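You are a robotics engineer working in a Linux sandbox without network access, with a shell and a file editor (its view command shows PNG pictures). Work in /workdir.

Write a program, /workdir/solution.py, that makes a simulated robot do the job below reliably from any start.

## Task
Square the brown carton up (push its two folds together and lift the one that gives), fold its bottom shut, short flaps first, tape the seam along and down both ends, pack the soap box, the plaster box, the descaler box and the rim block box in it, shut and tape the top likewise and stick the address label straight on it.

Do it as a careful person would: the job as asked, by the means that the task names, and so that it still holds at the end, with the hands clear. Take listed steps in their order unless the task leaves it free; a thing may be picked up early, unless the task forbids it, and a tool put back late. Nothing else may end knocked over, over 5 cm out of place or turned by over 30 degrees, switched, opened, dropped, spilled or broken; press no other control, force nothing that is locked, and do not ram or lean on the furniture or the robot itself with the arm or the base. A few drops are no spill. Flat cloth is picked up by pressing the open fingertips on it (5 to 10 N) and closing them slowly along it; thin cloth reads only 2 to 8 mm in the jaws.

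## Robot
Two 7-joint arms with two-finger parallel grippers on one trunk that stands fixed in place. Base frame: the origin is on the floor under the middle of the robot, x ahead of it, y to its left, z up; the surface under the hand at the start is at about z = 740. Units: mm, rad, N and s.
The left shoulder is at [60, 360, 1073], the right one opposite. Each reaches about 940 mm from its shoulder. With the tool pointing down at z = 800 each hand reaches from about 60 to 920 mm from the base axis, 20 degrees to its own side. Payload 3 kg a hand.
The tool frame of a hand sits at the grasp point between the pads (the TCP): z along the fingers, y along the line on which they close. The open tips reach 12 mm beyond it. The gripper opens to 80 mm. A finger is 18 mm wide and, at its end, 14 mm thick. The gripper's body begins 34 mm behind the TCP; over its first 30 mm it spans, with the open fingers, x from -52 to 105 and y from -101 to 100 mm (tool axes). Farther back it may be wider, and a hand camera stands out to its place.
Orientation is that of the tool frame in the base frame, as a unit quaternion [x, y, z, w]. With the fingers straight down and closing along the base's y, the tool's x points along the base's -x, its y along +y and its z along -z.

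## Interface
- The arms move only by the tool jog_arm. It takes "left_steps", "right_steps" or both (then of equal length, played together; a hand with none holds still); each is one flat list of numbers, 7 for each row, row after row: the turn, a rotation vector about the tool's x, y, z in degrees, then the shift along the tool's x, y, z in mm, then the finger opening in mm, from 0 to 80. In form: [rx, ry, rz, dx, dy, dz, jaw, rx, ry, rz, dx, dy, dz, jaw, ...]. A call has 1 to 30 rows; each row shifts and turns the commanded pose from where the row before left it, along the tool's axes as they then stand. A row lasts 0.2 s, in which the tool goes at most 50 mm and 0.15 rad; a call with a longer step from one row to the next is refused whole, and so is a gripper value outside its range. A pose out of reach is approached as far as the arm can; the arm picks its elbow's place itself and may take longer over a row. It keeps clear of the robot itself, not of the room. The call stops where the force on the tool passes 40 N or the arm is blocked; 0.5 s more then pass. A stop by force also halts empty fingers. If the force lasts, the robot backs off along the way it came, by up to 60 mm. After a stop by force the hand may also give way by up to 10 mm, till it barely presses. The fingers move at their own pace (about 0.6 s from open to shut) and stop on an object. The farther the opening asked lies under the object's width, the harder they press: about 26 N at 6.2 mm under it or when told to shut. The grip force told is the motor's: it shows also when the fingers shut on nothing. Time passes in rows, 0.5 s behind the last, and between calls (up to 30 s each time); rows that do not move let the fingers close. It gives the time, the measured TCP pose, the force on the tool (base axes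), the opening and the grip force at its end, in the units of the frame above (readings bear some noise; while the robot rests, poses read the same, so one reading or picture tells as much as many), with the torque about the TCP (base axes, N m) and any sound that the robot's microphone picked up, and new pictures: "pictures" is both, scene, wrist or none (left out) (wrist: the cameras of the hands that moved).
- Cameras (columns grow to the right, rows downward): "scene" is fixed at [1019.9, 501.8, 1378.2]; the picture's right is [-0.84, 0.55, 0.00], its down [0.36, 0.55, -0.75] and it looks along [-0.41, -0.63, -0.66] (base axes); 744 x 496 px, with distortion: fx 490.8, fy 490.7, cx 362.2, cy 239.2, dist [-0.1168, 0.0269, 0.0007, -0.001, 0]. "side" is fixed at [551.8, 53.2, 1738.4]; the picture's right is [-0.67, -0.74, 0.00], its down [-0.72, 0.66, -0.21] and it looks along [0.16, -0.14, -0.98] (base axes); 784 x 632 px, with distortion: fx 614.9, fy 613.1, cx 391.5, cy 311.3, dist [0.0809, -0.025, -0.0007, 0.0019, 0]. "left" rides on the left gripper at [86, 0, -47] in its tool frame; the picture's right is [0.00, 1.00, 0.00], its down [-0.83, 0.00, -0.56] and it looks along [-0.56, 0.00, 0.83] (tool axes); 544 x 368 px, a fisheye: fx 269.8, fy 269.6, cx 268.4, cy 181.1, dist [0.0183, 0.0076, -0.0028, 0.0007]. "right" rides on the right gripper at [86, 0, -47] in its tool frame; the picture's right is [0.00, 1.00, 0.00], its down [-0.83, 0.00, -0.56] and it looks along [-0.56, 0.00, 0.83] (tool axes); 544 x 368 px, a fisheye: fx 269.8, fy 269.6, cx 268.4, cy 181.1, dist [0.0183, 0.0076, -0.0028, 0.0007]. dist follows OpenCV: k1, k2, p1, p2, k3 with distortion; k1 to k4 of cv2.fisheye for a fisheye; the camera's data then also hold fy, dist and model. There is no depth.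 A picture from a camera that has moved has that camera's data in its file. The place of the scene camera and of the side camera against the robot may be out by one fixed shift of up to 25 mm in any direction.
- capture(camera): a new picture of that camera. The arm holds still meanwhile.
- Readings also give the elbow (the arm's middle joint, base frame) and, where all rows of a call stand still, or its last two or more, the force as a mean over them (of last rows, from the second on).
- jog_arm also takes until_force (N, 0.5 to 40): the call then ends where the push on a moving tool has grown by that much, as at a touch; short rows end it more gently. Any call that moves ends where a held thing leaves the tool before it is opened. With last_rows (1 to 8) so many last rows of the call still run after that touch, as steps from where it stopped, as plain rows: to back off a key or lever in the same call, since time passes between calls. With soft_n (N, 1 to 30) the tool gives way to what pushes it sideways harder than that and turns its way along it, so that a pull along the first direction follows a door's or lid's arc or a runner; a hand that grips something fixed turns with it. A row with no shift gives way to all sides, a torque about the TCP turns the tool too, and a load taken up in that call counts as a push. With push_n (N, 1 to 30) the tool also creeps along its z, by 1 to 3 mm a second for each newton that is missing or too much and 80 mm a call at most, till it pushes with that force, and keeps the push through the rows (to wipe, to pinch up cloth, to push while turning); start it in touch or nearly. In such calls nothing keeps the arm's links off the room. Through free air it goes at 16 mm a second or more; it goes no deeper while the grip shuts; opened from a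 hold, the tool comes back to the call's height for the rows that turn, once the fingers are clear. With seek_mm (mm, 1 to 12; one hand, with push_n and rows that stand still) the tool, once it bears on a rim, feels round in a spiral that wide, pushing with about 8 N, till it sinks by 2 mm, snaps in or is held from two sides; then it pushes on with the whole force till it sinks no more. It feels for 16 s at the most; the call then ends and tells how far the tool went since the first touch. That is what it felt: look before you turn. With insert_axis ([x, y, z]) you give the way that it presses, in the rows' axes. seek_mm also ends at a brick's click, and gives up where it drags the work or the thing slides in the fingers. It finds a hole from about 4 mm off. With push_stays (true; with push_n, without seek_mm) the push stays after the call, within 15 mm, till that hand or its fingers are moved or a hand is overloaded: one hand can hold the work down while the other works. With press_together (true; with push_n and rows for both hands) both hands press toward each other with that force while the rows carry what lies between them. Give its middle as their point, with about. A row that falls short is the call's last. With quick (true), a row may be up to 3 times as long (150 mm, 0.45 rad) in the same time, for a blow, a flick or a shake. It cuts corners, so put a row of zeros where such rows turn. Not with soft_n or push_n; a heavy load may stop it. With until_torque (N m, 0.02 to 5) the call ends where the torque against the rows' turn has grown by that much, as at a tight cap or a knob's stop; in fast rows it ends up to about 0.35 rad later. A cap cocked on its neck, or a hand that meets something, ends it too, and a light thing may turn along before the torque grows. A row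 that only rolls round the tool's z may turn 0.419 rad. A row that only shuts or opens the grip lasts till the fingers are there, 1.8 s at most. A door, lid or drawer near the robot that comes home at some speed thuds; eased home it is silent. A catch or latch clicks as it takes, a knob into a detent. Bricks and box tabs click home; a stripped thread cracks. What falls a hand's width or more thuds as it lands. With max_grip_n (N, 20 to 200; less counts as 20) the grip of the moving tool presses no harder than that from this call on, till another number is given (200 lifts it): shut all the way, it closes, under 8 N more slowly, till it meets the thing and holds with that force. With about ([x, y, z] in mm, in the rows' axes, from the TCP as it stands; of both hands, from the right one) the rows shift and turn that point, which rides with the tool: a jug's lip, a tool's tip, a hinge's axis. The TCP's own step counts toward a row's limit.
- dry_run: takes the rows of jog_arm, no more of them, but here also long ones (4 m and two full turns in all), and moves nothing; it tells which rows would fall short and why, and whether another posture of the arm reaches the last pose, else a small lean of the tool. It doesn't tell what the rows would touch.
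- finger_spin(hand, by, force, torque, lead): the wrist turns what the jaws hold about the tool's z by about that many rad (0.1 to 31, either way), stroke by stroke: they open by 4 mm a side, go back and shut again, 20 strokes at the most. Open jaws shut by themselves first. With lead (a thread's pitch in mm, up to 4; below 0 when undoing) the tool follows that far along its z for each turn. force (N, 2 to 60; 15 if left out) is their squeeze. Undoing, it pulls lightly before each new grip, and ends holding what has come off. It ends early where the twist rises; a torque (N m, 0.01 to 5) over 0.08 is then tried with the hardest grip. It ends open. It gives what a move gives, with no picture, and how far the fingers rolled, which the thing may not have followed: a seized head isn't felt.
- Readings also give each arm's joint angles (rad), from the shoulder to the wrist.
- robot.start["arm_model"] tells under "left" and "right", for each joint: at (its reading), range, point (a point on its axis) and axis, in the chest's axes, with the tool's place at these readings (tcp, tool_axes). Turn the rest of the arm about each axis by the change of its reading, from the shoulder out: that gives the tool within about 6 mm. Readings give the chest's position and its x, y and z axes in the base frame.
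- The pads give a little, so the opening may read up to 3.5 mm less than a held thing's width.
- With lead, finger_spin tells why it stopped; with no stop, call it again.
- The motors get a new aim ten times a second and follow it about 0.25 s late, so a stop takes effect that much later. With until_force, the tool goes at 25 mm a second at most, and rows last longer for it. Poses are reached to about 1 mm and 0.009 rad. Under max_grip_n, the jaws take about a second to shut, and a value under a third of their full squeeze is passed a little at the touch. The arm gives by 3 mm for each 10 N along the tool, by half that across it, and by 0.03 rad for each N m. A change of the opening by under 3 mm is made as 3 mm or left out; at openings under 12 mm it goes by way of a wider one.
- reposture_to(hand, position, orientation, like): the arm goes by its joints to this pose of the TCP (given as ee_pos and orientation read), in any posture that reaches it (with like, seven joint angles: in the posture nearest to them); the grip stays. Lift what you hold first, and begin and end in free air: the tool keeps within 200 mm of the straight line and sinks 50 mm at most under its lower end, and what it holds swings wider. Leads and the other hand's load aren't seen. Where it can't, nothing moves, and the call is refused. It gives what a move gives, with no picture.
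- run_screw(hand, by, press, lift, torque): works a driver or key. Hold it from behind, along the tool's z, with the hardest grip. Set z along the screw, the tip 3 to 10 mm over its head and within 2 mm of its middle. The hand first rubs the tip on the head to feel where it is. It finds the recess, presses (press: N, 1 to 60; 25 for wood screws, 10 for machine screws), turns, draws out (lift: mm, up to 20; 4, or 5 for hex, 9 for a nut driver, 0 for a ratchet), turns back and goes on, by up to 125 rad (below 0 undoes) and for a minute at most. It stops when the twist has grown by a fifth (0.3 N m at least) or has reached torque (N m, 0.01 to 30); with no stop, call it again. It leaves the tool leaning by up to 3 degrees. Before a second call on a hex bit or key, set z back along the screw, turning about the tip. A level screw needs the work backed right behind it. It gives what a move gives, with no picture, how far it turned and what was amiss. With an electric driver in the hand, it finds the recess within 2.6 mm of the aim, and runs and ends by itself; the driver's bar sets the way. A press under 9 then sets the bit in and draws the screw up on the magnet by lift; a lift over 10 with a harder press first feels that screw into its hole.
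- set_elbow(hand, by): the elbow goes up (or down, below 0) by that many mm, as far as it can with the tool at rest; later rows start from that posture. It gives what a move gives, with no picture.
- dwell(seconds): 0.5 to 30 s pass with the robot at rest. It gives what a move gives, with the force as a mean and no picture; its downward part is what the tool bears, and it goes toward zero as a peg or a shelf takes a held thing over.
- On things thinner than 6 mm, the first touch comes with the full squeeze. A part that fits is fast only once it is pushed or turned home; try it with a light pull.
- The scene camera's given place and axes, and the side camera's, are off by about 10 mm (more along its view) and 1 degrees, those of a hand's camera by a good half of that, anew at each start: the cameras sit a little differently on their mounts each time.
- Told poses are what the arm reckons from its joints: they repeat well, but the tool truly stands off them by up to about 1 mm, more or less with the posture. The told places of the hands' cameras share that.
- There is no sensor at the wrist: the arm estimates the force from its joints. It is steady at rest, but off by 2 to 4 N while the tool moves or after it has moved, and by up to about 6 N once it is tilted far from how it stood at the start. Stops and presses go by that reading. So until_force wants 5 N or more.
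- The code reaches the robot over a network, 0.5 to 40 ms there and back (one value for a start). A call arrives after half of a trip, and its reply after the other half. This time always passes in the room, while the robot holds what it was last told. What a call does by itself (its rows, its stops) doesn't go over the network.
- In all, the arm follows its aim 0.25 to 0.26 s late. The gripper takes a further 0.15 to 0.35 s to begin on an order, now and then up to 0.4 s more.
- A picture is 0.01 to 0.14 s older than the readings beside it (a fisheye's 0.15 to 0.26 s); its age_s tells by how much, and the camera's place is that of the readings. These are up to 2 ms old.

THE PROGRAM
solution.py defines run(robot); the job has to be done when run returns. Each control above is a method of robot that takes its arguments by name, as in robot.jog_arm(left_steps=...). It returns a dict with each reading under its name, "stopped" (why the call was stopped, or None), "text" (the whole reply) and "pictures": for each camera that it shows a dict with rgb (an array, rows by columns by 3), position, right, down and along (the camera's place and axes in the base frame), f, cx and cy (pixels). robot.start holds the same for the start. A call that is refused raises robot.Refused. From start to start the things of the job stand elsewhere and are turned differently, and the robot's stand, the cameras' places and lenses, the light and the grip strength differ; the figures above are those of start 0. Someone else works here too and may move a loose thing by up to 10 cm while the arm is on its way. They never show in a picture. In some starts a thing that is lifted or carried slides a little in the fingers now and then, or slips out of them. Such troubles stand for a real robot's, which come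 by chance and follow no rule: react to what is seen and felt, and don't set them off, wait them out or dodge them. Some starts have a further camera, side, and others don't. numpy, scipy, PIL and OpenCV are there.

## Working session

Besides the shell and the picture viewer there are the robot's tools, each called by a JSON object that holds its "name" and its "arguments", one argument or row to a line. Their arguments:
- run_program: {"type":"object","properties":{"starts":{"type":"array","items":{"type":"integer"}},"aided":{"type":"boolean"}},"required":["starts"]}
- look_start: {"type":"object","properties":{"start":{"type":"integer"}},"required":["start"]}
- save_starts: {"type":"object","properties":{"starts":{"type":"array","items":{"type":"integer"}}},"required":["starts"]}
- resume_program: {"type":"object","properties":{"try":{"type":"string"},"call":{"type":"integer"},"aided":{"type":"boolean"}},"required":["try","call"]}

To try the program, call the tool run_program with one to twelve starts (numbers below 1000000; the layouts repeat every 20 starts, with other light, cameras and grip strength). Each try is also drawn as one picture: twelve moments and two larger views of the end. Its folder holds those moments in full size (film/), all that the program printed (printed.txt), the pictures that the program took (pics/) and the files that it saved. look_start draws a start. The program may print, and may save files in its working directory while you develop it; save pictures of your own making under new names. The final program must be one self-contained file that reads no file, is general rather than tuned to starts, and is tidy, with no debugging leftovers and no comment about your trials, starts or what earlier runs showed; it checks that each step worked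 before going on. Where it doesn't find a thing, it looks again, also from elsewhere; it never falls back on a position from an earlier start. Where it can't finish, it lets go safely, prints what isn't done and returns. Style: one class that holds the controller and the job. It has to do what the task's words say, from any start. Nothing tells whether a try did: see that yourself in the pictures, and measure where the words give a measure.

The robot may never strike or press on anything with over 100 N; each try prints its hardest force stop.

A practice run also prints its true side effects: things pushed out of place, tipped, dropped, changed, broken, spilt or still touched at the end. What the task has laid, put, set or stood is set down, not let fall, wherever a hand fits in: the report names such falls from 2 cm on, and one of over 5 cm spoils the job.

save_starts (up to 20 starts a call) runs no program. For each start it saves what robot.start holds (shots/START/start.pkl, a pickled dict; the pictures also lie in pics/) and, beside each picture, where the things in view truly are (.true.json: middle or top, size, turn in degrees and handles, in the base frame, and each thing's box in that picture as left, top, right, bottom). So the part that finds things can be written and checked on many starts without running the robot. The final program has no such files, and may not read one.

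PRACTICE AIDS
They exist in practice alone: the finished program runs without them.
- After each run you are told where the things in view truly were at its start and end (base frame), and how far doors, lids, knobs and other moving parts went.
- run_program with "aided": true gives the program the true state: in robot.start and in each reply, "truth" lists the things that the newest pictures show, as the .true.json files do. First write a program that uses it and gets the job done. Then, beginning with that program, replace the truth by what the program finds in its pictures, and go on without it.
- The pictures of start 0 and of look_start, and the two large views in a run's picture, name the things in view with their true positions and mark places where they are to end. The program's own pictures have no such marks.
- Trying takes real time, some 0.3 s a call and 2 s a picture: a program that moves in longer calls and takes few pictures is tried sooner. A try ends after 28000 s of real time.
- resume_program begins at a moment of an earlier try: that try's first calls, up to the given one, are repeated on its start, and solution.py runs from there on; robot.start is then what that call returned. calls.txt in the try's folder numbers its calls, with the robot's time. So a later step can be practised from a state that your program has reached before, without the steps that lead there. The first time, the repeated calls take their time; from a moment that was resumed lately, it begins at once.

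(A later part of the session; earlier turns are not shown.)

```bash
cd /workdir; cat src/b_vision.py; cat build.sh sm.sh
```

```text
def features(view):
    grey = cv2.cvtColor(view.rgb, cv2.COLOR_RGB2GRAY)
    found, codes = cv2.SIFT_create(contrastThreshold=0.01, edgeThreshold=8).detectAndCompute(grey, view.free)
    rays = camera_rays(view, np.array([point.pt for point in found]) - 0.25)
    return rays, np.sqrt(codes / codes.sum(axis=1, keepdims=True))


def matched_rays(views):
    """For each pair of views, the rays to the details that both of them show."""
    found = [features(view) for view in views]
    pairs = []
    for i, j in combinations(range(len(views)), 2):
        (rays_i, codes_i), (rays_j, codes_j) = found[i], found[j]
        planes = unit(np.cross(rays_i @ views[i].axes.T, views[j].origin - views[i].origin))
        likeness = np.where(np.abs(planes @ views[j].axes @ rays_j.T) < 0.08, codes_i @ codes_j.T, 0)
        best = np.argsort(-likeness, axis=1)[:, :2]
        rows = np.arange(len(best))
        apart = np.sqrt(np.maximum(2 - 2 * likeness[rows[:, None], best], 0))
        sure = (apart[:, 0] < np.minimum(0.5, 0.75 * apart[:, 1])) & (likeness.argmax(axis=0)[best[:, 0]] == rows)
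        pairs.append((views[i], views[j], rays_i[sure], rays_j[best[sure, 0]]))
    return pairs


def find_mount(views):
    """The mount error that makes the views of one camera agree, and how many details then do."""
    pairs = matched_rays(views)

    def misfit(mount):
        for view in views:
            remount(view, mount)
        errors = []
        for first, second, rays_1, rays_2 in pairs:
            rays_1, rays_2 = rays_1 @ first.axes.T, rays_2 @ second.axes.T
            base = second.origin - first.origin
            plane_1, plane_2 = np.cross(rays_1, base), np.cross(rays_2, base)
            scale = first.focal[0] / np.sqrt((plane_1 ** 2 + plane_2 ** 2).sum(axis=1))
            errors.append(scale * (plane_1 * rays_2).sum(axis=1))
        return np.concatenate(errors + [mount[:3], mount[3:] / 15])

    mount = np.zeros(6)
    for pixels in (4, 1.5, 0.5):
        mount = least_squares(misfit, mount, loss='cauchy', f_scale=pixels, x_scale=[1, 1, 1, 6, 6, 6]).x
    return mount, int((np.abs(misfit(mount)) < 1).sum())


# ---------------------------------------------------------------- colours and edges

# Hues as log(red / green) and log(blue / green) against the table's, and how far off they may be.
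HUES = {'brown': (0.38, -0.49, 24), 'red': (1.0, -0.2, 22), 'purple': (0.6, 0.21, 26), 'green': (-0.29, -0.44, 35),
        'blue': (-0.25, 0.29, 35), 'yellow': (0.27, -0.95, 15), 'red or orange': (0.65, -0.5, 55)}


def ramp(value, none, full):
    return np.clip((value - none) / (full - none), 0, 1)


def lookup(image, pixels):
    """Values of an image at pixels of any shape, zero outside it."""
    flat = pixels.reshape(-1, pixels.shape[-2], 2).astype(np.float32)
    return cv2.remap(image, flat, None, cv2.INTER_LINEAR).reshape(pixels.shape[:-1] + image.shape[2:])


def log_colours(view):
    """Two hue channels and the brightness."""
    red, green, blue = cv2.split(np.log(cv2.GaussianBlur(view.rgb.astype(np.float32), (0, 0), 0.7) + 8))
    return cv2.merge([red - green, blue - green, (red + green + blue) / 3])


def table_colour(views, table):
    """The commonest colour in the table's plane."""
    grid = np.stack(np.meshgrid(np.arange(580, 1000, 10), np.arange(-650, 400, 10), [table]), axis=-1)[:, :, 0]
    pixels = [project(view, grid) for view in views]
    colours = np.vstack([lookup(log_colours(view), at)[lookup(view.free, at) > 0] for view, at in zip(views, pixels)])
    counts, us, vs = np.histogram2d(colours[:, 0], colours[:, 1], bins=100, range=((-1, 1), (-1, 1)))
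    i, j = np.unravel_index(cv2.GaussianBlur(counts, (0, 0), 1).argmax(), counts.shape)
    return np.median(colours[np.hypot(colours[:, 0] - us[i], colours[:, 1] - vs[j]) < 0.08], axis=0)


def develop(view, ground):
    """Add the colours against the table's, and the edges (by twice their angle), to a view."""
    view.colours = log_colours(view) - np.float32(ground)
    weighted = view.colours * np.float32([1.5, 1.5, 1])
    gx, gy = cv2.Sobel(weighted, -1, 1, 0, scale=1 / 8), cv2.Sobel(weighted, -1, 0, 1, scale=1 / 8)
    xx, xy, yy = (gx * gx).sum(axis=2), (gx * gy).sum(axis=2), (gy * gy).sum(axis=2)
    strongest = cv2.dilate(xx + yy, np.ones((5, 5), np.uint8)) + 0.025 ** 2
    view.edges = cv2.merge([(xx - yy) / strongest, 2 * xy / strongest]) * view.free[..., None]
    view.tints = {}


def tint(view, colour):
    """How surely each pixel has this colour, from 0 to 1."""
    if colour not in view.tints:
        u, v, light = cv2.split(view.colours)
        if colour == 'white':
            sure = ramp(light, -0.15, 0.2) * ramp(np.hypot(u - 0.15, v + 0.12), 0.17, 0.1)
        else:
            u0, v0, spread = HUES[colour]
            along = (u * u0 + v * v0) / (u0 * u0 + v0 * v0)
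            off = np.abs(np.degrees(np.arctan2(u * v0 - v * u0, u * u0 + v * v0)))
            sure = ramp(along, 0.58 if colour == 'brown' else 0.4, 0.8) * ramp(off, spread, 0.6 * spread)
        view.tints[colour] = sure.astype(np.float32)
    return view.tints[colour]


def seen_share(views, images, points):
    """For each point the mean of the images over the views that show it, and the number of these."""
    total, count = 0, 0
    for view, image in zip(views, images):
        pixels = project(view, points)
        shown = lookup(view.free, pixels) > 0
        total, count = total + shown * lookup(image, pixels), count + shown
    return total / np.maximum(count, 1), count


# ---------------------------------------------------------------- fitting solid models to views
# A model turns a vector of parameters into parts: (shape, position, axes).

def block(size, tinted=True, spacing=9):
    half = np.array(size, float) / 2
    points, tangents = [], []
    for axis in np.flatnonzero(half > 3):
        count = math.ceil(2 * half[axis] / spacing)
        for step, first, second in product((np.arange(count) + 0.5) / count * 2 - 1, (-1, 1), (-1, 1)):
            points.append(np.insert([float(first), second], axis, step) * half)
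            tangents.append(np.eye(3)[axis])
    return SimpleNamespace(points=np.array(points), tangents=np.array(tangents), tinted=tinted,
                           normals=np.vstack([np.eye(3), -np.eye(3)]), offsets=np.r_[half, half])


def cylinder(radius, height, tinted=True):
    turn = np.linspace(0, 2 * np.pi, 40, endpoint=False)
    out = np.column_stack([np.cos(turn), np.sin(turn), 0 * turn])
    return SimpleNamespace(points=np.vstack([radius * out + side * height / 2 * Z for side in (1, -1)]),
                           tangents=np.tile(np.cross(Z, out), (2, 1)), tinted=tinted,
                           normals=np.vstack([out, Z, -Z]), offsets=np.r_[[radius] * 40, height / 2, height / 2])


def first_hit(parts, origin, rays):
    """How far each ray goes before it meets a part, and whether that part has the model's colour."""
    distance, tinted = np.full(len(rays), np.inf), np.zeros(len(rays))
    for shape, position, axes in parts:
        normals = shape.normals @ axes.T
        speed = rays @ normals.T + 1e-12
        reach = (shape.offsets - normals @ (origin - position)) / speed
        enter = np.where(speed < 0, reach, -np.inf).max(axis=1)
        hit = (enter > 0) & (enter < np.where(speed > 0, reach, np.inf).min(axis=1)) & (enter < distance)
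        distance[hit], tinted[hit] = enter[hit], shape.tinted
    return distance, tinted


def edge_points(parts):
    return np.vstack([position + shape.points @ axes.T for shape, position, axes in parts])


def visible_edges(parts, view):
    """The edge points that a view shows: numbers, pixels, normals, and the side that the colour is on."""
    points = edge_points(parts)
    pixels = project(view, points)
    along = project(view, points + np.vstack([shape.tangents @ axes.T for shape, _, axes in parts])) - pixels
    away = np.linalg.norm(points - view.origin, axis=1)
    shown = np.flatnonzero((lookup(view.free, pixels) > 0) & (np.linalg.norm(along, axis=1) * away > 60))
    distance, _ = first_hit(parts, view.origin, unit(points[shown] - view.origin))
    shown = shown[distance > away[shown] - 0.7]
    normals = unit(along[shown][:, ::-1] * [1, -1])
    sides = [first_hit(parts, view.origin, camera_rays(view, pixels[shown] + step * normals) @ view.axes.T)[1]
             for step in (1.2, -1.2)]
    return shown, pixels[shown], normals, sides[0] - sides[1]


def evidence(view, colour, pixels, normals, sides, offsets):
    """How much the picture looks like the model's edge, at these offsets across each edge point."""
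    across = pixels[:, None] + normals[:, None] * offsets[:, None]
    doubled = np.column_stack([normals[:, 0] ** 2 - normals[:, 1] ** 2, 2 * normals[:, 0] * normals[:, 1]])
    edge = np.maximum((lookup(view.edges, across) * doubled[:, None]).sum(axis=2), 0)
    image, step = tint(view, colour), 2.5 * normals[:, None]
    change = sides[:, None] * (lookup(image, across + step) - lookup(image, across - step))
    return edge * np.where(sides[:, None] == 0, 0.5, 0.4 + 1.6 * np.maximum(change, 0))


def judge(model, params, views, colour):
    """The net support for a model's edges, and the share of its outline that is really there."""
    support, outline = 0, []
    parts = model(params)
    for view in views:
        _, pixels, normals, sides = visible_edges(parts, view)
        if len(pixels):
            found = evidence(view, colour, pixels, normals, sides, np.linspace(-1.5, 1.5, 5)).max(axis=1)
            support += (found - np.where(sides == 0, 0.15, 0.6)).sum()
            outline += list(found[sides != 0] > 0.6)
    return support, sum(outline) / (len(outline) + 5)


def refine(model, params, span, views, colour):
    """The best parameters within about this span, with the model's motion taken as linear."""
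    parts = model(params)
    free = np.flatnonzero(span)
    nudged = np.array([edge_points(model(params + 0.1 * span * np.eye(len(span))[i])) for i in free])
    seen = [(view, *visible_edges(parts, view)) for view in views]
    seen = [entry for entry in seen if len(entry[1])]
    if not seen:
        return params
    slopes = np.hstack([10 * ((project(view, nudged[:, shown]) - pixels) * normals).sum(axis=2)
                        for view, shown, pixels, normals, _ in seen])
    reach = np.clip(2 * np.percentile(np.linalg.norm(slopes, axis=0), 90), 4, 70)
    offsets = np.linspace(-reach, reach, 161)
    profiles = np.vstack([evidence(view, colour, *edges, offsets) for view, _, *edges in seen])
    profiles = gaussian_filter1d(profiles, 4, axis=1)
    profiles[:, [0, -1]] = 0
    profiles /= profiles.max(axis=1).mean() + 1e-6
    rows, random = np.arange(len(profiles)), np.random.default_rng(0)
    trials = random.uniform(-1, 1, (1500, len(free))) * random.uniform(0, 1, (1500, 1)) ** 0.3
    for width in (0.2, 0.12, 0.07, 0.04, 0.02, 0):
        columns = np.clip(np.rint(80 + trials @ slopes * (80 / reach)), 0, 160).astype(int)
        order = np.argsort((trials ** 2).sum(axis=1) - profiles[rows, columns].sum(axis=1))
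        best = trials[order[:12]]
        changed = random.random((360, len(free))) < max(0.5, 1 / len(free))
        trials = np.vstack([best, np.repeat(best, 30, axis=0) + changed * random.normal(0, width, changed.shape)])
    result = params.copy()
    result[free] += best.mean(axis=0) * span[free]
    return result


def fit(model, guess, span, views, colour, scan=()):
    """Fit a model to views from a guess; gives its parameters and the share of its outline found.

    The parameters named in scan move few edges, and are also tried one by one over their whole span.
    """
    params, span = np.array(guess, float), np.array(span, float)
    for scale in (1, 0.4, 0.15, 0.08):
        params = refine(model, params, span * scale, views, colour)
        for i in scan if scale == 0.15 else ():
            values = np.r_[params[i], guess[i] + np.arange(-span[i], span[i] + 1, 2.5)]
            trials = np.where(np.arange(len(span)) == i, values[:, None], params)
            params = max(trials, key=lambda p: judge(model, p, views, colour)[0])
    return params, judge(model, params, views, colour)[1]


def spot(views, colour, size, height, area):
    """Where a level rectangle of this colour lies in an area (x, x, y, y): x, y and the long side's heading."""
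    xs, ys = np.arange(area[0], area[1], 4.0), np.arange(area[2], area[3], 4.0)
    grid = np.stack(np.meshgrid(xs, ys, [height], indexing='ij'), axis=-1)[:, :, 0]
    share, _ = seen_share(views, [tint(view, colour) for view in views], grid)
    steps = 4.0 * np.arange(-int(math.hypot(*size) / 8 + 4), int(math.hypot(*size) / 8 + 4) + 1)
    best = (-1, None)
    for heading in range(0, 180, 6):
        long = np.abs(steps[:, None] * cos(heading) + steps * sin(heading)) - size[0] / 2
        short = np.abs(steps * cos(heading) - steps[:, None] * sin(heading)) - size[1] / 2
        outside = np.maximum(long, short)
        inner, rim = outside <= 0, (outside > 0) & (outside < 14)
        score = cv2.filter2D(share.astype(np.float32), -1, inner / inner.sum() - 0.7 * rim / rim.sum(),
                             borderType=cv2.BORDER_CONSTANT)
        i, j = np.unravel_index(score.argmax(), score.shape)
        if score[i, j] > best[0]:
            best = (score[i, j], vec(xs[i], ys[j], heading))
    return best[1] if best[0] > 0.2 else None


# ---------------------------------------------------------------- the things of the job

LENGTH, WIDTH, HEIGHT, FLAP, BOARD = 240, 170, 101, 86, 3.5
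BOXES = {'rim block box': ('yellow', (88, 50, 32)), 'descaler box': ('blue', (80, 48, 34)),
         'soap box': ('purple', (85, 54, 30)), 'plaster box': ('green', (90, 52, 26))}
FLAP_STAGES = (0, 0, 0, 0), (0, 65, 0, 65), (0, 88, 40, 88), (42, 88, 35, 88), (90, 90, 90, 90)
LABEL, FEEDER_HEIGHT = (114, 76, 1), 75
GUN_HEIGHT, GUN_GRASP, ROLLER = 29, vec(43, 0, -3), vec(230, -34.5, 0)
GUN_STANCES = (GUN_HEIGHT, np.eye(3)), (18, rot(Y, -7) @ rot(X, 90)), (32, rot(Y, -20) @ rot(X, -90))
GUN_COLOUR, GUN_HAND = 'red or orange', rot(Y, -15) @ DOWN

WALLS = [block((side, BOARD, HEIGHT)) for side in (LENGTH, WIDTH)]
FLAPS = [block((side, BOARD, FLAP)) for side in (LENGTH - 6, WIDTH - 6)]
HANDLE, STRIP = block((127.5, 20.6, 30), spacing=6), block((103, 1, 48), spacing=3)
ROLL, HUB, WHEEL = cylinder(53.5, 48), cylinder(36.5, 49.5), cylinder(12, 48)
FEEDER = block((144, 120, FEEDER_HEIGHT + 2))
PALM, CAMERA, WRIST, FINGER = block((62, 202, 70)), block((160, 50, 80)), cylinder(52, 120), block((18, 16, 46))


def carton_parts(centre, axes, corner, upper, lower):
    """Walls and flaps round the third axis; corner is 90 when square.

    The flaps are folded in by the angles given, in the order right, far, left, near.
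    """
    along, across, up = axes.T
    slant = cos(corner) * along + sin(corner) * across
    folds = [centre + s * LENGTH / 2 * along + t * WIDTH / 2 * slant for s, t in ((-1, -1), (1, -1), (1, 1), (-1, 1))]
    parts = []
    for i, run in enumerate((along, slant, -along, -slant)):
        inward = np.cross(up, run)
        middle = (folds[i] + folds[(i + 1) % 4]) / 2 - BOARD / 2 * inward
        parts.append((WALLS[i % 2], middle, np.column_stack([run, inward, up])))
        for end, angle in ((1, upper[i]), (-1, lower[i])):
            out = end * cos(angle) * up + sin(angle) * inward
            hinge = middle + end * (HEIGHT / 2 - BOARD * (i % 2)) * up
            parts.append((FLAPS[i % 2], hinge + FLAP / 2 * out, np.column_stack([run, np.cross(out, run), out])))
    return parts


def lying_model(table):
    """The carton lying on a long wall: that wall's x, y and heading, and the angle of its corner."""
    def model(p):
        along = rot(Z, p[2]) @ X
        centre = vec(p[0], p[1], table + BOARD) + WIDTH / 2 * (cos(p[3]) * along + sin(p[3]) * Z)
        return carton_parts(centre, np.column_stack([along, Z, np.cross(along, Z)]), p[3], [0] * 4, [0] * 4)
    return model


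def standing_model(rim, lower):
    """The carton standing on end: x, y, heading, the angle of its corner and its upper flaps' angles."""
    def model(p):
        return carton_parts(vec(p[0], p[1], rim - HEIGHT / 2), rot(Z, p[2]), p[3], p[4:8], [lower] * 4)
    return model


def level_model(size, z):
    """A block that lies level with its middle at this height: x, y and heading."""
    shape = block(size, spacing=5)
    return lambda p: [(shape, vec(p[0], p[1], z), rot(Z, p[2]))]


def gun_parts(position, axes):
    """The tape gun, from the middle of its handle: x to the nose, y to the roll, z along the roll's axis."""
    roll = position + axes @ vec(124, 25.6, 0)
    return [(HANDLE, position, axes), (ROLL, roll, axes), (HUB, roll, axes), (WHEEL, position + axes @ ROLLER, axes),
            (STRIP, position + axes @ vec(195, 5, 0), axes @ rot(Z, -62))]


def resting_gun(table, height, turn):
    """The tape gun on the table, flat or on an edge: its handle's x, y and heading."""
    return lambda p: gun_parts(vec(p[0], p[1], table + height), rot(Z, p[2]) @ turn)


def hand_parts(position, axes, jaw):
    places = ((PALM, (0, 0, -69)), (CAMERA, (28, 0, -74)), (WRIST, (0, 0, -170)),
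              (FINGER, (0, jaw / 2 + 8, -11)), (FINGER, (0, -jaw / 2 - 8, -11)))
    return [(shape, position + axes @ offset, axes) for shape, offset in places]


def gap(first, second):
    """About how far two lists of parts are apart; below zero where they overlap."""
    return min((((points - position) @ axes) @ shape.normals.T - shape.offsets).max(axis=1).min()
               for points, parts in ((edge_points(first), second), (edge_points(second), first))
               for shape, position, axes in parts)
#!/bin/bash
# build.sh final | build.sh [end=N] [from=TRY_startS:STEP] [side=1] [extra=file]
cd /workdir; cat src/*.py > solution.py
[ "$1" = final ] || python3 - "$@" <<'EOP'
import sys,pickle
D=dict(a.split('=') for a in sys.argv[1:]); out={k:int(v) for k,v in D.items() if k in('end','side','tries')}
if 'from' in D:
    t,s=D['from'].split(':'); st=pickle.load(open(f'runs/{t}/states.pkl','rb'))[int(s)]; out['state']=pickle.dumps(st); print('resume',t,'call',st[1])
open('solution.py','a').write(open('dev.py').read()+f'\nDEV={out!r}\n'+(open(D['extra']).read() if 'extra' in D else ''))
EOP
python3 -c "import ast;ast.parse(open('solution.py').read())"
#!/bin/bash
# sm.sh TRY : one-screen summary (troubles, stops, last step)
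for d in /workdir/runs/$1*; do echo "## $(basename $d): $(grep -E '^== [0-9]' $d/log.txt | tail -1) $(grep -c '^FAILED' $d/log.txt | sed 's/^0$/OK/;s/^1$/FAILED/')"; awk '/^== [0-9]/{s=$2} /TROUBLE|Error|STOP:|out of reach|thud|crack/{ if ($0 !~ /feel_top.*changed by as much/) print "  s" s, $0}' $d/log.txt | sed -E 's/ q-?[0-9.]+,[-0-9.,]+//g; s/ TR .*//; s/\(the readings are from after.*\|([lr] )/|\1/; s/stopped in //; s/the force on the tool //; s/ +NOTE//' | cut -c1-${W:-170} | head -${N:-8}; done
```

```bash
cd /workdir; ./build.sh tries=3
```

```text
(no output)
```

{"name": "run_program", "arguments": {
  "starts": [2,3,4,5,7],
  "aided": true
}}

```text
start 2: the program ran to its end; ended at 429 s after 207 calls; force stops 0; side effects: none; picture: runs/082_start2/film.png
truly, at the start (base frame, mm): brown carton middle [685.0, -168.0, 742.0], turned -74.0 degrees; soap box middle [763.0, 38.0, 755.0], turned -92.0 degrees; brown carton inside top [642.0, -181.0, 828.0], turned -74.0 degrees; plaster box middle [769.0, 169.0, 753.0], turned -94.0 degrees; descaler box middle [665.0, 27.0, 757.0], turned -92.0 degrees; rim block box middle [687.0, 199.0, 756.0], turned -78.0 degrees; address label middle [855.0, 139.0, 815.0], turned -94.0 degrees; brown carton front bottom flap middle [594.0, -194.0, 742.0], turned to 0.0 degrees (shut 90.0, open 0.0); brown carton left bottom flap middle [588.0, -160.0, 749.0], turned to 0.0 degrees (shut 90.0, open 0.0); brown carton back bottom flap middle [642.0, -358.0, 752.0], turned to 0.0 degrees (shut 90.0, open 0.0); brown carton left wall middle [675.0, -135.0, 749.0], turned to 2.0 degrees (shut 90.0, open 0.0); brown carton back wall middle [732.0, -332.0, 752.0], turned to 178.0 degrees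 (shut 90.0, open 0.0); brown carton left top flap middle [761.0, -110.0, 749.0], turned to 0.0 degrees (shut 90.0, open 0.0); brown carton front top flap middle [775.0, -142.0, 742.0], turned to 0.0 degrees (shut 90.0, open 0.0); brown carton back top flap middle [822.0, -306.0, 752.0], turned to 0.0 degrees (shut 90.0, open 0.0)
truly, at the end (base frame, mm): brown carton middle [719.0, -105.0, 876.0], turned 161.0 degrees; soap box middle [763.0, 38.0, 755.0], turned -92.0 degrees; brown carton inside top [691.0, -186.0, 921.0], turned 161.0 degrees; plaster box middle [769.0, 169.0, 753.0], turned -94.0 degrees; descaler box middle [665.0, 27.0, 757.0], turned -92.0 degrees; rim block box middle [687.0, 199.0, 756.0], turned -78.0 degrees; address label middle [855.0, 139.0, 815.0], turned -94.0 degrees; brown carton back bottom flap middle [670.0, -226.0, 927.0], turned to 90.2 degrees (shut 90.0, open 0.0); brown carton back wall middle [656.0, -266.0, 876.0], turned to 92.3 degrees (shut 90.0, open 0.0); brown carton right bottom flap middle [613.0, -161.0, 923.0], turned to 90.0 degrees (shut 90.0, open 0.0); brown carton front bottom flap middle [705.0, -145.0, 927.0], turned to 90.3 degrees (shut 90.0, open 0.0); brown carton left bottom flap middle [763.0, -210.0, 923.0], turned to 90.0 degrees (shut 90.0, open 0.0); brown carton right wall middle [573.0, -145.0, 876.0], turned to 87.7 degrees (shut 90.0, open 0.0); brown carton back top flap middle [656.0, -266.0, 783.0], turned to 1.1 degrees (shut 90.0, open 0.0); brown carton left wall middle [803.0, -226.0, 876.0], turned to 87.7 degrees (shut 90.0, open 0.0); brown carton front top flap middle [719.0, -105.0, 783.0], turned to 0.7 degrees (shut 90.0, open 0.0)
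truly, parts that move: brown carton front bottom flap turns from 90 (shut) to 0 (open) degrees: 0 at the start, -0.3 to 90.3 on the way, 90.3 at the end; brown carton left bottom flap turns from 90 (shut) to 0 (open) degrees: 0 at the start, 0 to 124.6 on the way, 90 at the end; brown carton back bottom flap turns from 90 (shut) to 0 (open) degrees: 0 at the start, -0.6 to 90.3 on the way, 90.2 at the end; brown carton left wall turns from 90 (shut) to 0 (open) degrees: 2 at the start, 2 to 126.5 on the way, 87.7 at the end; brown carton back wall turns from 90 (shut) to 0 (open) degrees: 178 at the start, 53.5 to 178 on the way, 92.3 at the end; brown carton left top flap turns from 90 (shut) to 0 (open) degrees: 0 at the start, 0 to 0 on the way, 0 at the end; brown carton front top flap turns from 90 (shut) to 0 (open) degrees: 0 at the start, 0 to 1.7 on the way, 0.7 at the end; brown carton back top flap turns from 90 (shut) to 0 (open) degrees: 0 at the start, -1.5 to 1.8 on the way, 1.1 at the end
Trouble: the tape does not cover the seam and both ends
Trouble: a pose was out of reach
Trouble: the tape gun is not to be seen

start 3: the program ran to its end; ended at 694 s after 325 calls; force stops 0; side effects: none; picture: runs/082_start3/film.png
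truly, at the start (base frame, mm): brown carton middle [738.0, -201.0, 742.0], turned -91.0 degrees; soap box middle [785.0, 3.0, 755.0], turned -68.0 degrees; brown carton inside top [693.0, -201.0, 828.0], turned -91.0 degrees; plaster box middle [767.0, 138.0, 753.0], turned -103.0 degrees; descaler box middle [666.0, 27.0, 757.0], turned -90.0 degrees; rim block box middle [640.0, 200.0, 756.0], turned -115.0 degrees; address label middle [895.0, 99.0, 815.0], turned -88.0 degrees; brown carton front bottom flap middle [644.0, -200.0, 742.0], turned to 0.0 degrees (shut 90.0, open 0.0); brown carton left bottom flap middle [648.0, -165.0, 749.0], turned to 0.0 degrees (shut 90.0, open 0.0); brown carton back bottom flap middle [641.0, -370.0, 752.0], turned to 0.0 degrees (shut 90.0, open 0.0); brown carton right bottom flap middle [644.0, -405.0, 745.0], turned to -0.0 degrees (shut 90.0, open 0.0); label feeder middle [921.0, 100.0, 777.0], turned -88.0 degrees; brown carton left wall middle [738.0, -166.0, 749.0], turned to 2.0 degrees (shut 90.0, open 0.0); brown carton back wall middle [734.0, -371.0, 752.0], turned to 178.0 degrees (shut 90.0, open 0.0); brown carton right wall middle [734.0, -407.0, 745.0], turned to 2.0 degrees (shut 90.0, open 0.0)
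truly, at the end (base frame, mm): brown carton middle [666.0, -48.0, 792.0], turned -20.0 degrees; soap box middle [785.0, 3.0, 755.0], turned -68.0 degrees; brown carton inside top [636.0, -129.0, 748.0], turned -20.0 degrees; plaster box middle [767.0, 138.0, 753.0], turned -103.0 degrees; descaler box middle [631.0, -157.0, 761.0], turned -110.0 degrees; rim block box middle [713.0, -187.0, 763.0], turned -110.0 degrees; address label middle [895.0, 99.0, 815.0], turned -88.0 degrees; brown carton front top flap middle [667.0, -47.0, 886.0], turned to -1.5 degrees (shut 90.0, open 0.0); brown carton left top flap middle [525.0, -88.0, 882.0], turned to 0.0 degrees (shut 90.0, open 0.0); brown carton back top flap middle [612.0, -212.0, 886.0], turned to 0.9 degrees (shut 90.0, open 0.0); brown carton left wall middle [525.0, -88.0, 792.0], turned to 87.8 degrees (shut 90.0, open 0.0); brown carton back wall middle [612.0, -213.0, 792.0], turned to 92.2 degrees (shut 90.0, open 0.0); brown carton right top flap middle [753.0, -172.0, 882.0], turned to 1.1 degrees (shut 90.0, open 0.0); brown carton front bottom flap middle [651.0, -88.0, 742.0], turned to 90.2 degrees (shut 90.0, open 0.0); brown carton left bottom flap middle [566.0, -102.0, 746.0], turned to 89.9 degrees (shut 90.0, open 0.0); red tape gun middle [787.0, -588.0, 769.0], turned 8.0 degrees
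truly, parts that move: brown carton front bottom flap turns from 90 (shut) to 0 (open) degrees: 0 at the start, -0.2 to 90.3 on the way, 90.2 at the end; brown carton left bottom flap turns from 90 (shut) to 0 (open) degrees: 0 at the start, 0 to 126.8 on the way, 89.9 at the end; brown carton back bottom flap turns from 90 (shut) to 0 (open) degrees: 0 at the start, -1.1 to 90.3 on the way, 90.2 at the end; brown carton right bottom flap turns from 90 (shut) to 0 (open) degrees: -0 at the start, -0 to 138 on the way, 89.9 at the end; brown carton left wall turns from 90 (shut) to 0 (open) degrees: 2 at the start, 2 to 126.4 on the way, 87.8 at the end; brown carton back wall turns from 90 (shut) to 0 (open) degrees: 178 at the start, 53.6 to 178 on the way, 92.2 at the end; brown carton right wall turns from 90 (shut) to 0 (open) degrees: 2 at the start, 2 to 126.4 on the way, 87.8 at the end; brown carton back top flap turns from 90 (shut) to 0 (open) degrees: 0 at the start, -1.4 to 2.4 on the way, 0.9 at the end
Trouble: the tape does not cover the seam and both ends
Trouble: there is no room to take a box
Trouble: there is no room to take a box
Trouble: there is no room to take a box

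start 4: the program ran to its end; ended at 1069 s after 484 calls; force stops 0; side effects: none; picture: runs/082_start4/film.png
truly, at the start (base frame, mm): brown carton middle [705.0, -167.0, 742.0], turned -78.0 degrees; soap box middle [725.0, 38.0, 755.0], turned -60.0 degrees; brown carton inside top [661.0, -176.0, 828.0], turned -78.0 degrees; plaster box middle [792.0, 183.0, 753.0], turned -109.0 degrees; descaler box middle [621.0, 26.0, 757.0], turned -116.0 degrees; rim block box middle [675.0, 163.0, 756.0], turned -75.0 degrees; address label middle [895.0, 44.0, 815.0], turned -108.0 degrees; brown carton front bottom flap middle [613.0, -186.0, 742.0], turned to 0.0 degrees (shut 90.0, open 0.0); brown carton left bottom flap middle [609.0, -151.0, 749.0], turned to 0.0 degrees (shut 90.0, open 0.0); brown carton back bottom flap middle [649.0, -353.0, 752.0], turned to 0.0 degrees (shut 90.0, open 0.0); brown carton right bottom flap middle [660.0, -386.0, 745.0], turned to -0.0 degrees (shut 90.0, open 0.0); brown carton left wall middle [697.0, -132.0, 749.0], turned to 2.0 degrees (shut 90.0, open 0.0); brown carton back wall middle [741.0, -333.0, 752.0], turned to 178.0 degrees (shut 90.0, open 0.0); brown carton right wall middle [748.0, -367.0, 745.0], turned to 2.0 degrees (shut 90.0, open 0.0); label feeder middle [920.0, 36.0, 777.0], turned -108.0 degrees; brown carton left top flap middle [785.0, -113.0, 749.0], turned to 0.0 degrees (shut 90.0, open 0.0)
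truly, at the end (base frame, mm): brown carton middle [727.0, -52.0, 792.0], turned -24.0 degrees; soap box middle [683.0, -158.0, 792.0], turned -113.0 degrees; brown carton inside top [692.0, -131.0, 748.0], turned -24.0 degrees; plaster box middle [684.0, -154.0, 820.0], turned -114.0 degrees; descaler box middle [682.0, -157.0, 761.0], turned -113.0 degrees; rim block box middle [758.0, -192.0, 763.0], turned -114.0 degrees; address label middle [895.0, 44.0, 815.0], turned -108.0 degrees; brown carton left top flap middle [623.0, -99.0, 839.0], turned to 90.0 degrees (shut 90.0, open 0.0); brown carton front top flap middle [709.0, -91.0, 843.0], turned to 90.3 degrees (shut 90.0, open 0.0); brown carton left wall middle [583.0, -82.0, 792.0], turned to 87.8 degrees (shut 90.0, open 0.0); brown carton back top flap middle [679.0, -173.0, 843.0], turned to 90.3 degrees (shut 90.0, open 0.0); brown carton back wall middle [662.0, -213.0, 792.0], turned to 92.2 degrees (shut 90.0, open 0.0); brown carton left bottom flap middle [623.0, -99.0, 745.0], turned to 89.7 degrees (shut 90.0, open 0.0); brown carton right top flap middle [766.0, -166.0, 839.0], turned to 90.0 degrees (shut 90.0, open 0.0); brown carton front bottom flap middle [709.0, -91.0, 742.0], turned to 90.0 degrees (shut 90.0, open 0.0); red tape gun middle [792.0, -584.0, 769.0], turned 10.0 degrees
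truly, parts that move: brown carton front bottom flap turns from 90 (shut) to 0 (open) degrees: 0 at the start, -0.6 to 90.3 on the way, 90 at the end; brown carton left bottom flap turns from 90 (shut) to 0 (open) degrees: 0 at the start, 0 to 130.4 on the way, 89.7 at the end; brown carton back bottom flap turns from 90 (shut) to 0 (open) degrees: 0 at the start, -1.4 to 90.3 on the way, 90 at the end; brown carton right bottom flap turns from 90 (shut) to 0 (open) degrees: -0 at the start, -0 to 138.2 on the way, 89.8 at the end; brown carton left wall turns from 90 (shut) to 0 (open) degrees: 2 at the start, 2 to 126 on the way, 87.8 at the end; brown carton back wall turns from 90 (shut) to 0 (open) degrees: 178 at the start, 54 to 178 on the way, 92.2 at the end; brown carton right wall turns from 90 (shut) to 0 (open) degrees: 2 at the start, 2 to 126 on the way, 87.8 at the end; brown carton left top flap turns from 90 (shut) to 0 (open) degrees: 0 at the start, 0 to 138.5 on the way, 90 at the end
Trouble: a pose was out of reach
Trouble: a pose was out of reach
Trouble: a pose was out of reach

start 5: the program ran to its end; ended at 915 s after 414 calls; force stops 0; side effects: none; picture: runs/082_start5/film.png
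truly, at the start (base frame, mm): soap box middle [765.0, 46.0, 755.0], turned -81.0 degrees; brown carton inside top [708.0, -152.0, 828.0], turned -107.0 degrees; plaster box middle [757.0, 210.0, 753.0], turned -95.0 degrees; descaler box middle [644.0, 52.0, 757.0], turned -124.0 degrees; rim block box middle [666.0, 182.0, 756.0], turned -79.0 degrees; address label middle [883.0, 73.0, 815.0], turned -61.0 degrees; brown carton back bottom flap middle [612.0, -300.0, 752.0], turned to 0.0 degrees (shut 90.0, open 0.0); brown carton right bottom flap middle [605.0, -334.0, 745.0], turned to -0.0 degrees (shut 90.0, open 0.0); brown carton back wall middle [702.0, -327.0, 752.0], turned to 178.0 degrees (shut 90.0, open 0.0); brown carton front bottom flap middle [661.0, -137.0, 742.0], turned to 0.0 degrees (shut 90.0, open 0.0); brown carton right wall middle [691.0, -361.0, 745.0], turned to 2.0 degrees (shut 90.0, open 0.0); brown carton left bottom flap middle [675.0, -105.0, 749.0], turned to 0.0 degrees (shut 90.0, open 0.0); brown carton left wall middle [761.0, -131.0, 749.0], turned to 2.0 degrees (shut 90.0, open 0.0); brown carton back top flap middle [791.0, -354.0, 752.0], turned to 0.0 degrees (shut 90.0, open 0.0); brown carton right top flap middle [777.0, -387.0, 745.0], turned to -0.0 degrees (shut 90.0, open 0.0); brown carton front top flap middle [841.0, -192.0, 742.0], turned to 0.0 degrees (shut 90.0, open 0.0)
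truly, at the end (base frame, mm): brown carton middle [719.0, -68.0, 792.0], turned -22.0 degrees; soap box middle [677.0, -174.0, 792.0], turned -111.0 degrees; brown carton inside top [687.0, -149.0, 748.0], turned -22.0 degrees; plaster box middle [678.0, -172.0, 820.0], turned -112.0 degrees; descaler box middle [676.0, -174.0, 760.0], turned -111.0 degrees; rim block box middle [761.0, -207.0, 763.0], turned -112.0 degrees; address label middle [704.0, -109.0, 845.0], turned -111.0 degrees; brown carton left top flap middle [615.0, -120.0, 839.0], turned to 90.0 degrees (shut 90.0, open 0.0); brown carton front top flap middle [703.0, -108.0, 843.0], turned to 90.2 degrees (shut 90.0, open 0.0); brown carton back top flap middle [673.0, -190.0, 843.0], turned to 90.2 degrees (shut 90.0, open 0.0); brown carton back wall middle [657.0, -230.0, 792.0], turned to 90.7 degrees (shut 90.0, open 0.0); brown carton left wall middle [574.0, -105.0, 792.0], turned to 89.3 degrees (shut 90.0, open 0.0); brown carton right top flap middle [761.0, -179.0, 839.0], turned to 90.0 degrees (shut 90.0, open 0.0); brown carton left bottom flap middle [615.0, -120.0, 745.0], turned to 89.7 degrees (shut 90.0, open 0.0); brown carton front bottom flap middle [703.0, -108.0, 742.0], turned to 90.0 degrees (shut 90.0, open 0.0); red tape gun middle [792.0, -586.0, 769.0], turned 10.0 degrees
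truly, parts that move: brown carton back bottom flap turns from 90 (shut) to 0 (open) degrees: 0 at the start, -1.5 to 90.3 on the way, 90 at the end; brown carton right bottom flap turns from 90 (shut) to 0 (open) degrees: -0 at the start, -0 to 137.8 on the way, 89.8 at the end; brown carton back wall turns from 90 (shut) to 0 (open) degrees: 178 at the start, 53.4 to 178 on the way, 90.7 at the end; brown carton front bottom flap turns from 90 (shut) to 0 (open) degrees: 0 at the start, -0.7 to 90.3 on the way, 90 at the end; brown carton right wall turns from 90 (shut) to 0 (open) degrees: 2 at the start, 2 to 126.6 on the way, 89.3 at the end; brown carton left bottom flap turns from 90 (shut) to 0 (open) degrees: 0 at the start, 0 to 126.5 on the way, 89.7 at the end; brown carton left wall turns from 90 (shut) to 0 (open) degrees: 2 at the start, 2 to 126.6 on the way, 89.3 at the end; brown carton back top flap turns from 90 (shut) to 0 (open) degrees: 0 at the start, -1.4 to 90.3 on the way, 90.2 at the end
Trouble: the rim block box is no longer there

start 7: the program ran to its end; ended at 1030 s after 466 calls; force stops 0; side effects: none; picture: runs/082_start7/film.png
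truly, at the start (base frame, mm): brown carton middle [737.0, -208.0, 742.0], turned -106.0 degrees; soap box middle [791.0, 51.0, 755.0], turned -98.0 degrees; brown carton inside top [694.0, -196.0, 828.0], turned -106.0 degrees; plaster box middle [790.0, 188.0, 753.0], turned -75.0 degrees; descaler box middle [669.0, 31.0, 757.0], turned -85.0 degrees; rim block box middle [675.0, 164.0, 756.0], turned -102.0 degrees; address label middle [912.0, 109.0, 815.0], turned -54.0 degrees; brown carton back bottom flap middle [599.0, -345.0, 752.0], turned to 0.0 degrees (shut 90.0, open 0.0); brown carton right bottom flap middle [593.0, -380.0, 745.0], turned to -0.0 degrees (shut 90.0, open 0.0); brown carton back wall middle [690.0, -372.0, 752.0], turned to 178.0 degrees (shut 90.0, open 0.0); brown carton right wall middle [680.0, -405.0, 745.0], turned to 2.0 degrees (shut 90.0, open 0.0); brown carton front bottom flap middle [647.0, -182.0, 742.0], turned to 0.0 degrees (shut 90.0, open 0.0); brown carton left bottom flap middle [661.0, -150.0, 749.0], turned to 0.0 degrees (shut 90.0, open 0.0); brown carton back top flap middle [780.0, -398.0, 752.0], turned to 0.0 degrees (shut 90.0, open 0.0); brown carton right top flap middle [766.0, -430.0, 745.0], turned to -0.0 degrees (shut 90.0, open 0.0); brown carton left wall middle [747.0, -175.0, 749.0], turned to 2.0 degrees (shut 90.0, open 0.0)
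truly, at the end (base frame, mm): brown carton middle [722.0, -48.0, 792.0], turned -24.0 degrees; soap box middle [679.0, -154.0, 792.0], turned -114.0 degrees; brown carton inside top [686.0, -127.0, 748.0], turned -24.0 degrees; plaster box middle [680.0, -152.0, 820.0], turned -114.0 degrees; descaler box middle [678.0, -155.0, 760.0], turned -113.0 degrees; rim block box middle [757.0, -191.0, 763.0], turned -114.0 degrees; address label middle [912.0, 109.0, 815.0], turned -54.0 degrees; brown carton left top flap middle [618.0, -94.0, 839.0], turned to 90.0 degrees (shut 90.0, open 0.0); brown carton front top flap middle [704.0, -87.0, 843.0], turned to 90.3 degrees (shut 90.0, open 0.0); brown carton left wall middle [578.0, -78.0, 792.0], turned to 87.7 degrees (shut 90.0, open 0.0); brown carton back top flap middle [674.0, -169.0, 843.0], turned to 90.2 degrees (shut 90.0, open 0.0); brown carton back wall middle [656.0, -209.0, 792.0], turned to 92.3 degrees (shut 90.0, open 0.0); brown carton left bottom flap middle [618.0, -94.0, 745.0], turned to 89.7 degrees (shut 90.0, open 0.0); brown carton right top flap middle [760.0, -162.0, 839.0], turned to 90.0 degrees (shut 90.0, open 0.0); brown carton front bottom flap middle [704.0, -87.0, 742.0], turned to 90.0 degrees (shut 90.0, open 0.0); red tape gun middle [799.0, -587.0, 769.0], turned 8.0 degrees
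truly, parts that move: brown carton back bottom flap turns from 90 (shut) to 0 (open) degrees: 0 at the start, -1.2 to 90.3 on the way, 90 at the end; brown carton right bottom flap turns from 90 (shut) to 0 (open) degrees: -0 at the start, -0 to 136.6 on the way, 89.8 at the end; brown carton back wall turns from 90 (shut) to 0 (open) degrees: 178 at the start, 53.6 to 178 on the way, 92.3 at the end; brown carton right wall turns from 90 (shut) to 0 (open) degrees: 2 at the start, 2 to 126.4 on the way, 87.7 at the end; brown carton front bottom flap turns from 90 (shut) to 0 (open) degrees: 0 at the start, -0.3 to 90.3 on the way, 90 at the end; brown carton left bottom flap turns from 90 (shut) to 0 (open) degrees: 0 at the start, 0 to 125.6 on the way, 89.7 at the end; brown carton back top flap turns from 90 (shut) to 0 (open) degrees: 0 at the start, -1.9 to 90.3 on the way, 90.2 at the end; brown carton right top flap turns from 90 (shut) to 0 (open) degrees: -0 at the start, -0 to 133.1 on the way, 90 at the end
Trouble: a pose was out of reach
Trouble: a pose was out of reach
Trouble: a pose was out of reach
```

```bash
cd /workdir; ./sm.sh 082; cat st.sh tp.sh
```

```text
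## 082_start2: == 4 tape the bottom FAILED
  s4 TROUBLE the tape does not cover the seam and both ends
  s4 [186] 393s roll:999 |r 914,-259,1070 F4,-3,-6 w22 ! right hand out of reach, approached as far as the arm can: row 8 (row 8: the arm is stretched; short by 12.0 mm a
  s4 TROUBLE a pose was out of reach
  s4 [190] 399s return_gun:1112 |r 888,-298,1073 F4,-4,-5 w22 ! right hand out of reach, approached as far as the arm can: row 3 (row 3: the arm is stretched; short by 5.
  s4 [191] 400s return_gun:1112 |r 881,-305,1071 F5,-3,-4 w22 ! right hand out of reach, approached as far as the arm can: row 2 (row 2: the arm is stretched; short by 8.
  s4 [192] 401s return_gun:1112 |r 877,-309,1070 F4,-3,-5 w22 ! right hand out of reach, approached as far as the arm can: row 1 (row 1: the arm is stretched; short by 4.
  s4 [193] 402s return_gun:1112 |r 875,-310,1071 F3,-2,-6 w22 ! right hand out of reach, approached as far as the arm can: row 1 (row 1: the arm is stretched; short by 10
  s4 [194] 407s review:841 |l 562,1,1116 F1,-1,0 w80 |r 561,-330,1126 F-0,-1,0 w80 ! heard: thud
## 082_start3: == 8 pack the soap box FAILED
  s4 TROUBLE the tape does not cover the seam and both ends
  s8 TROUBLE there is no room to take a box
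  s8 TROUBLE there is no room to take a box
  s8 TROUBLE there is no room to take a box
## 082_start4: == 13 tape the top FAILED
  s13 [343] 766s roll:999 |r 410,-21,998 F0,1,-9 w22 ! right hand out of reach, approached as far as the arm can: row 10 (row 10: joint 5 at its end (1 is at the shoulder
  s13 [344] 767s roll:999 |r 408,-20,989 F-0,1,-8 w22 ! right hand out of reach, approached as far as the arm can: row 1 (row 1: joint 5 at its end (1 is at the shoulder)
  s13 [345] 768s roll:999 |r 406,-20,984 F1,1,-9 w22 ! right hand out of reach, approached as far as the arm can: row 1 (row 1: joint 5 at its end (1 is at the shoulder);
  s13 TROUBLE a pose was out of reach
  s13 [406] 903s roll:999 |r 410,-16,989 F1,1,-7 w22 ! right hand out of reach, approached as far as the arm can: row 11 (row 11: joint 5 at its end (1 is at the shoulder
  s13 [407] 904s roll:999 |r 408,-15,982 F1,0,-8 w22 ! right hand out of reach, approached as far as the arm can: row 1 (row 1: joint 5 at its end (1 is at the shoulder);
  s13 TROUBLE a pose was out of reach
  s13 [468] 1036s roll:999 |r 420,-13,999 F2,-1,-9 w22 ! right hand out of reach, approached as far as the arm can: row 9 (row 9: joint 5 at its end (1 is at the shoulder
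## 082_start5: == 16 put the tape gun back OK
  s6 TROUBLE the rim block box is no longer there
## 082_start7: == 13 tape the top FAILED
  s13 [342] 763s roll:999 |r 425,-21,1005 F1,-3,-2 w22 ! right hand out of reach, approached as far as the arm can: row 7 (row 7: joint 5 at its end (1 is at the shoulder
  s13 [343] 764s roll:999 |r 424,-21,1004 F1,-3,-2 w22 ! right hand out of reach, approached as far as the arm can: row 1 (row 1: joint 5 at its end (1 is at the shoulder
  s13 TROUBLE a pose was out of reach
  s13 [398] 882s roll:999 |r 416,-19,1000 F1,-2,-3 w22 ! right hand out of reach, approached as far as the arm can: row 8 (row 8: joint 5 at its end (1 is at the shoulder
  s13 [399] 883s roll:999 |r 417,-19,1001 F1,-2,-3 w22 ! right hand out of reach, approached as far as the arm can: row 1 (row 1: joint 5 at its end (1 is at the shoulder
  s13 TROUBLE a pose was out of reach
  s13 [453] 1003s roll:999 |r 437,-14,1007 F1,-3,-1 w22 ! right hand out of reach, approached as far as the arm can: row 6 (row 6: joint 5 at its end (1 is at the shoulde
  s13 [454] 1004s roll:999 |r 435,-13,1006 F0,-4,-2 w22 ! right hand out of reach, approached as far as the arm can: row 1 (row 1: joint 5 at its end (1 is at the shoulde
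#!/bin/bash
# st.sh TRY_startS FROMSTEP TOSTEP [regex]: compact log of steps
awk "/^== $2 /{p=1} /^== $(($3+1)) /{p=0} p" /workdir/runs/$1/log.txt | grep -E "${4:-.}" | grep -vE "${X:-zzzz}" | sed -E 's/ q-?[0-9.]+,[-0-9.,]+//g; s/ [fklr]W(8[789]|9[0123])\b//g; s/ [fklr]T-?[0-3]\b//g; s/\.0\b//g; s/ fw=[-0-9,]+\/([-0-9]+)\/(8[89]|9[012])\b/ h\1/; s/ from [-0-9,]+//; s/ brown//; s/stopped in //; s/the force on the tool //; s/; the commanded pose[^|]*//; s/ TR\b//; s/^\[([0-9]+)\] [0-9]+s/\1/; s/:[0-9]{3,4} / /' | cut -c1-${W:-170}
#!/bin/bash
# tp.sh TRY_startS STEP : taping trace
./st.sh $1 $2 $2 'roll:|feel_top|hold_flaps|NOTE|FIT.*(locate|measure)|tape_seam' | grep -v 'gun in tool' | sed -E 's/ [fklr]B(8[789]|9[0-3])//g; s/ w2[23]//; s/ ! heard:/ !/; s/ \|([rl]) / \1 /' | cut -c1-${W:-120} | sed -n "${3:-1,99}p"
```

```bash
cd /workdir; W=150 ./tp.sh 082_start2 4 1,75
```

```text
99 roll r 778,-287,1220 F3,-4,-5 fB36 kB43 h158 c=686.5,-183
100 roll r 820,-234,1212 F6,-4,-7 fB36 kB43 h158 c=686.5,-183
  FIT22 measure_gun red or orange 4.1,-0.3,-0.3,0.3,-0.3,-0.4 q0.69 red tape gun=842,-246,1170/-22 
104 hold_flaps l 628,-161,1070 F-1,0,-0 w80 fB36 kB43 h158 c=686.5,-183
105 hold_flaps l 628,-161,1069 F-1,-0,-0 w80 fB36 kB43 h158 c=686.5,-183
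  FIT23 locate 686.5,-184.4,-21.9,87.9,42.4,86,35.5,86.6 q0.63 fB36 kB43 h158 c=686.5,-183
106 hold_flaps l 625,-167,943 F-0,-1,11 w20 h159 c=684.5,-186
109 hold_flaps l 625,-167,942 F-3,-0,18 w20 h159 c=684.5,-186.5
  FIT24 locate 685.1,-187.3,-20.2,87.5,90.4,90,91.4,90 q0.77 h159 c=684.5,-186.5
110 hold_flaps l 621,-166,943 F-2,-0,17 w20 h159 c=684.5,-187
111 roll r 900,-265,1064 F5,-4,-6 h159 c=684.5,-187
112 roll r 884,-258,1064 F4,-3,-5 h159 c=684.5,-187
113 roll r 885,-258,1064 F4,-3,-5 ! rip h159 c=684.5,-187
114 roll r 884,-258,1073 F4,-4,-5 ! rip h159 c=684.5,-187
115 roll r 884,-258,1084 F4,-3,-6 ! rip h159 c=684.5,-187
116 roll r 884,-258,1101 F4,-3,-4 ! rip h159 c=684.5,-187
117 roll r 787,-223,1165 F6,-4,-5 h159 c=684.5,-187
118 feel_top STOP:row 20 (right hand): changed by as much as was asked|r 787,-222,1132 F4,-4,-2 ! rip h159 c=684.5,-187
119 feel_top r 787,-222,1132 F4,-4,-1 h159 c=684.5,-187
  NOTE creep -2.5 3.8
120 roll r 684,-184,1132 F6,-5,11 ! rip, rip, rip h159 c=684.5,-187
121 tape_seam l 621,-166,968 F-1,-0,-2 w21 h159 c=684.5,-187
122 tape_seam l 675,-132,967 F2,-2,2 w80 h159 c=684.5,-186
123 tape_seam l 675,-130,944 F1,-3,14 w80 h159 c=684.5,-186
125 roll r 524,-125,1103 F6,-5,8 ! rip, rip, rip h159 c=685.5,-186
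126 roll r 466,-104,1085 F6,-5,1 ! rip, rip h159 c=685.5,-186
127 roll r 388,-74,1031 F4,-5,-6 h159 c=685.5,-186
128 roll r 399,-78,1031 F6,-7,-6 ! rip h162 c=701.5,-190.5
129 roll r 399,-78,1018 F5,-4,-7 ! rip h162 c=702.5,-190.5
130 roll r 399,-78,1010 F5,-4,-7 h163 c=703.5,-191
131 roll r 399,-78,1002 F6,-5,-6 h163 c=704,-191
132 roll r 399,-78,994 F6,-5,-6 h163 c=705,-191
133 roll r 421,-86,999 F5,-6,-7 h163 c=705,-191
134 roll r 442,-94,1024 F5,-5,-6 h163 c=705,-191
135 roll r 466,-103,1046 F6,-5,-6 h163 c=705,-191
136 roll r 493,-113,1062 F3,-3,-7 h163 c=705,-191
137 roll r 433,-91,1083 F5,-4,-6 h163 c=705,-191
138 roll r 506,-332,1228 F5,-4,-6 ! snap h163 c=705,-191
139 tape_seam l 675,-130,1014 F2,-2,-1 w80 h163 c=705,-191
  FIT25 locate 704.1,-190.2,-17,87.8,90.4,90,91.4,90 q0.79 h163 c=705,-191
  NOTE contrast 18.7,20.1,22,18.6,19.2,18.8,20.2,18.7,18.4,18.8,20.3,19.4,19.2,19.3,20.1,19.9,18.6,16.9
  NOTE contrast 85.4,84.3,82.7,84.1,84.7,84.2,83.8,83.9,84.3,83.4,83,67.6,24.4,2.6,0.4,0.1,0.3,1.3
  NOTE contrast 51.3,50.3,46.4,45,45.3,44,41.9,39.6,38.1,35.9,34,31.7,29.7,28.5
  NOTE TROUBLE the tape does not cover the seam and both ends
  FIT31 locate 705.2,-191.9,-17.2,87.8,100.2,105.7,88,105.3 q0.83 h163 c=705,-191
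174 roll r 801,-288,1220 F5,-5,-5 h163 c=705,-191
175 roll r 838,-231,1213 F4,-5,-6 h163 c=705,-191
  FIT39 measure_gun red or orange -1,0.3,-0.9,-0.1,0.1,-0 q0.79 red tape gun=862,-240,1172/-14 
179 hold_flaps l 643,-174,1071 F-1,-0,0 w80 h163 c=705,-191
180 hold_flaps l 644,-174,1071 F-1,-1,0 w80 h163 c=705,-191
  FIT40 locate 703.9,-192.4,-17.1,88.5,92.8,105.7,87.3,105.3 q0.85 h163 c=705,-191
181 hold_flaps l 643,-174,943 F-1,-1,8 w80 h163 c=705,-192
184 hold_flaps l 643,-175,942 F-4,1,18 w80 h163 c=704,-192.5
  FIT41 locate 705.5,-192.1,-18.3,88.2,88.7,90,89,90 q0.82 h163 c=704,-192.5
185 hold_flaps l 640,-173,944 F0,-2,15 w80 h163 c=705,-192
186 roll r 914,-259,1070 F4,-3,-6 ! right hand out of reach, approached as far as the arm can: row 8 (row 8: the arm is stretched; short by 12 mm
  NOTE TROUBLE a pose was out of reach
  FIT47 locate 687.8,-186.5,-18.7,87.6,102.1,110,87.4,107.9 q0.80 h161 c=687.5,-185.5
  NOTE TROUBLE the tape gun is not to be seen
```

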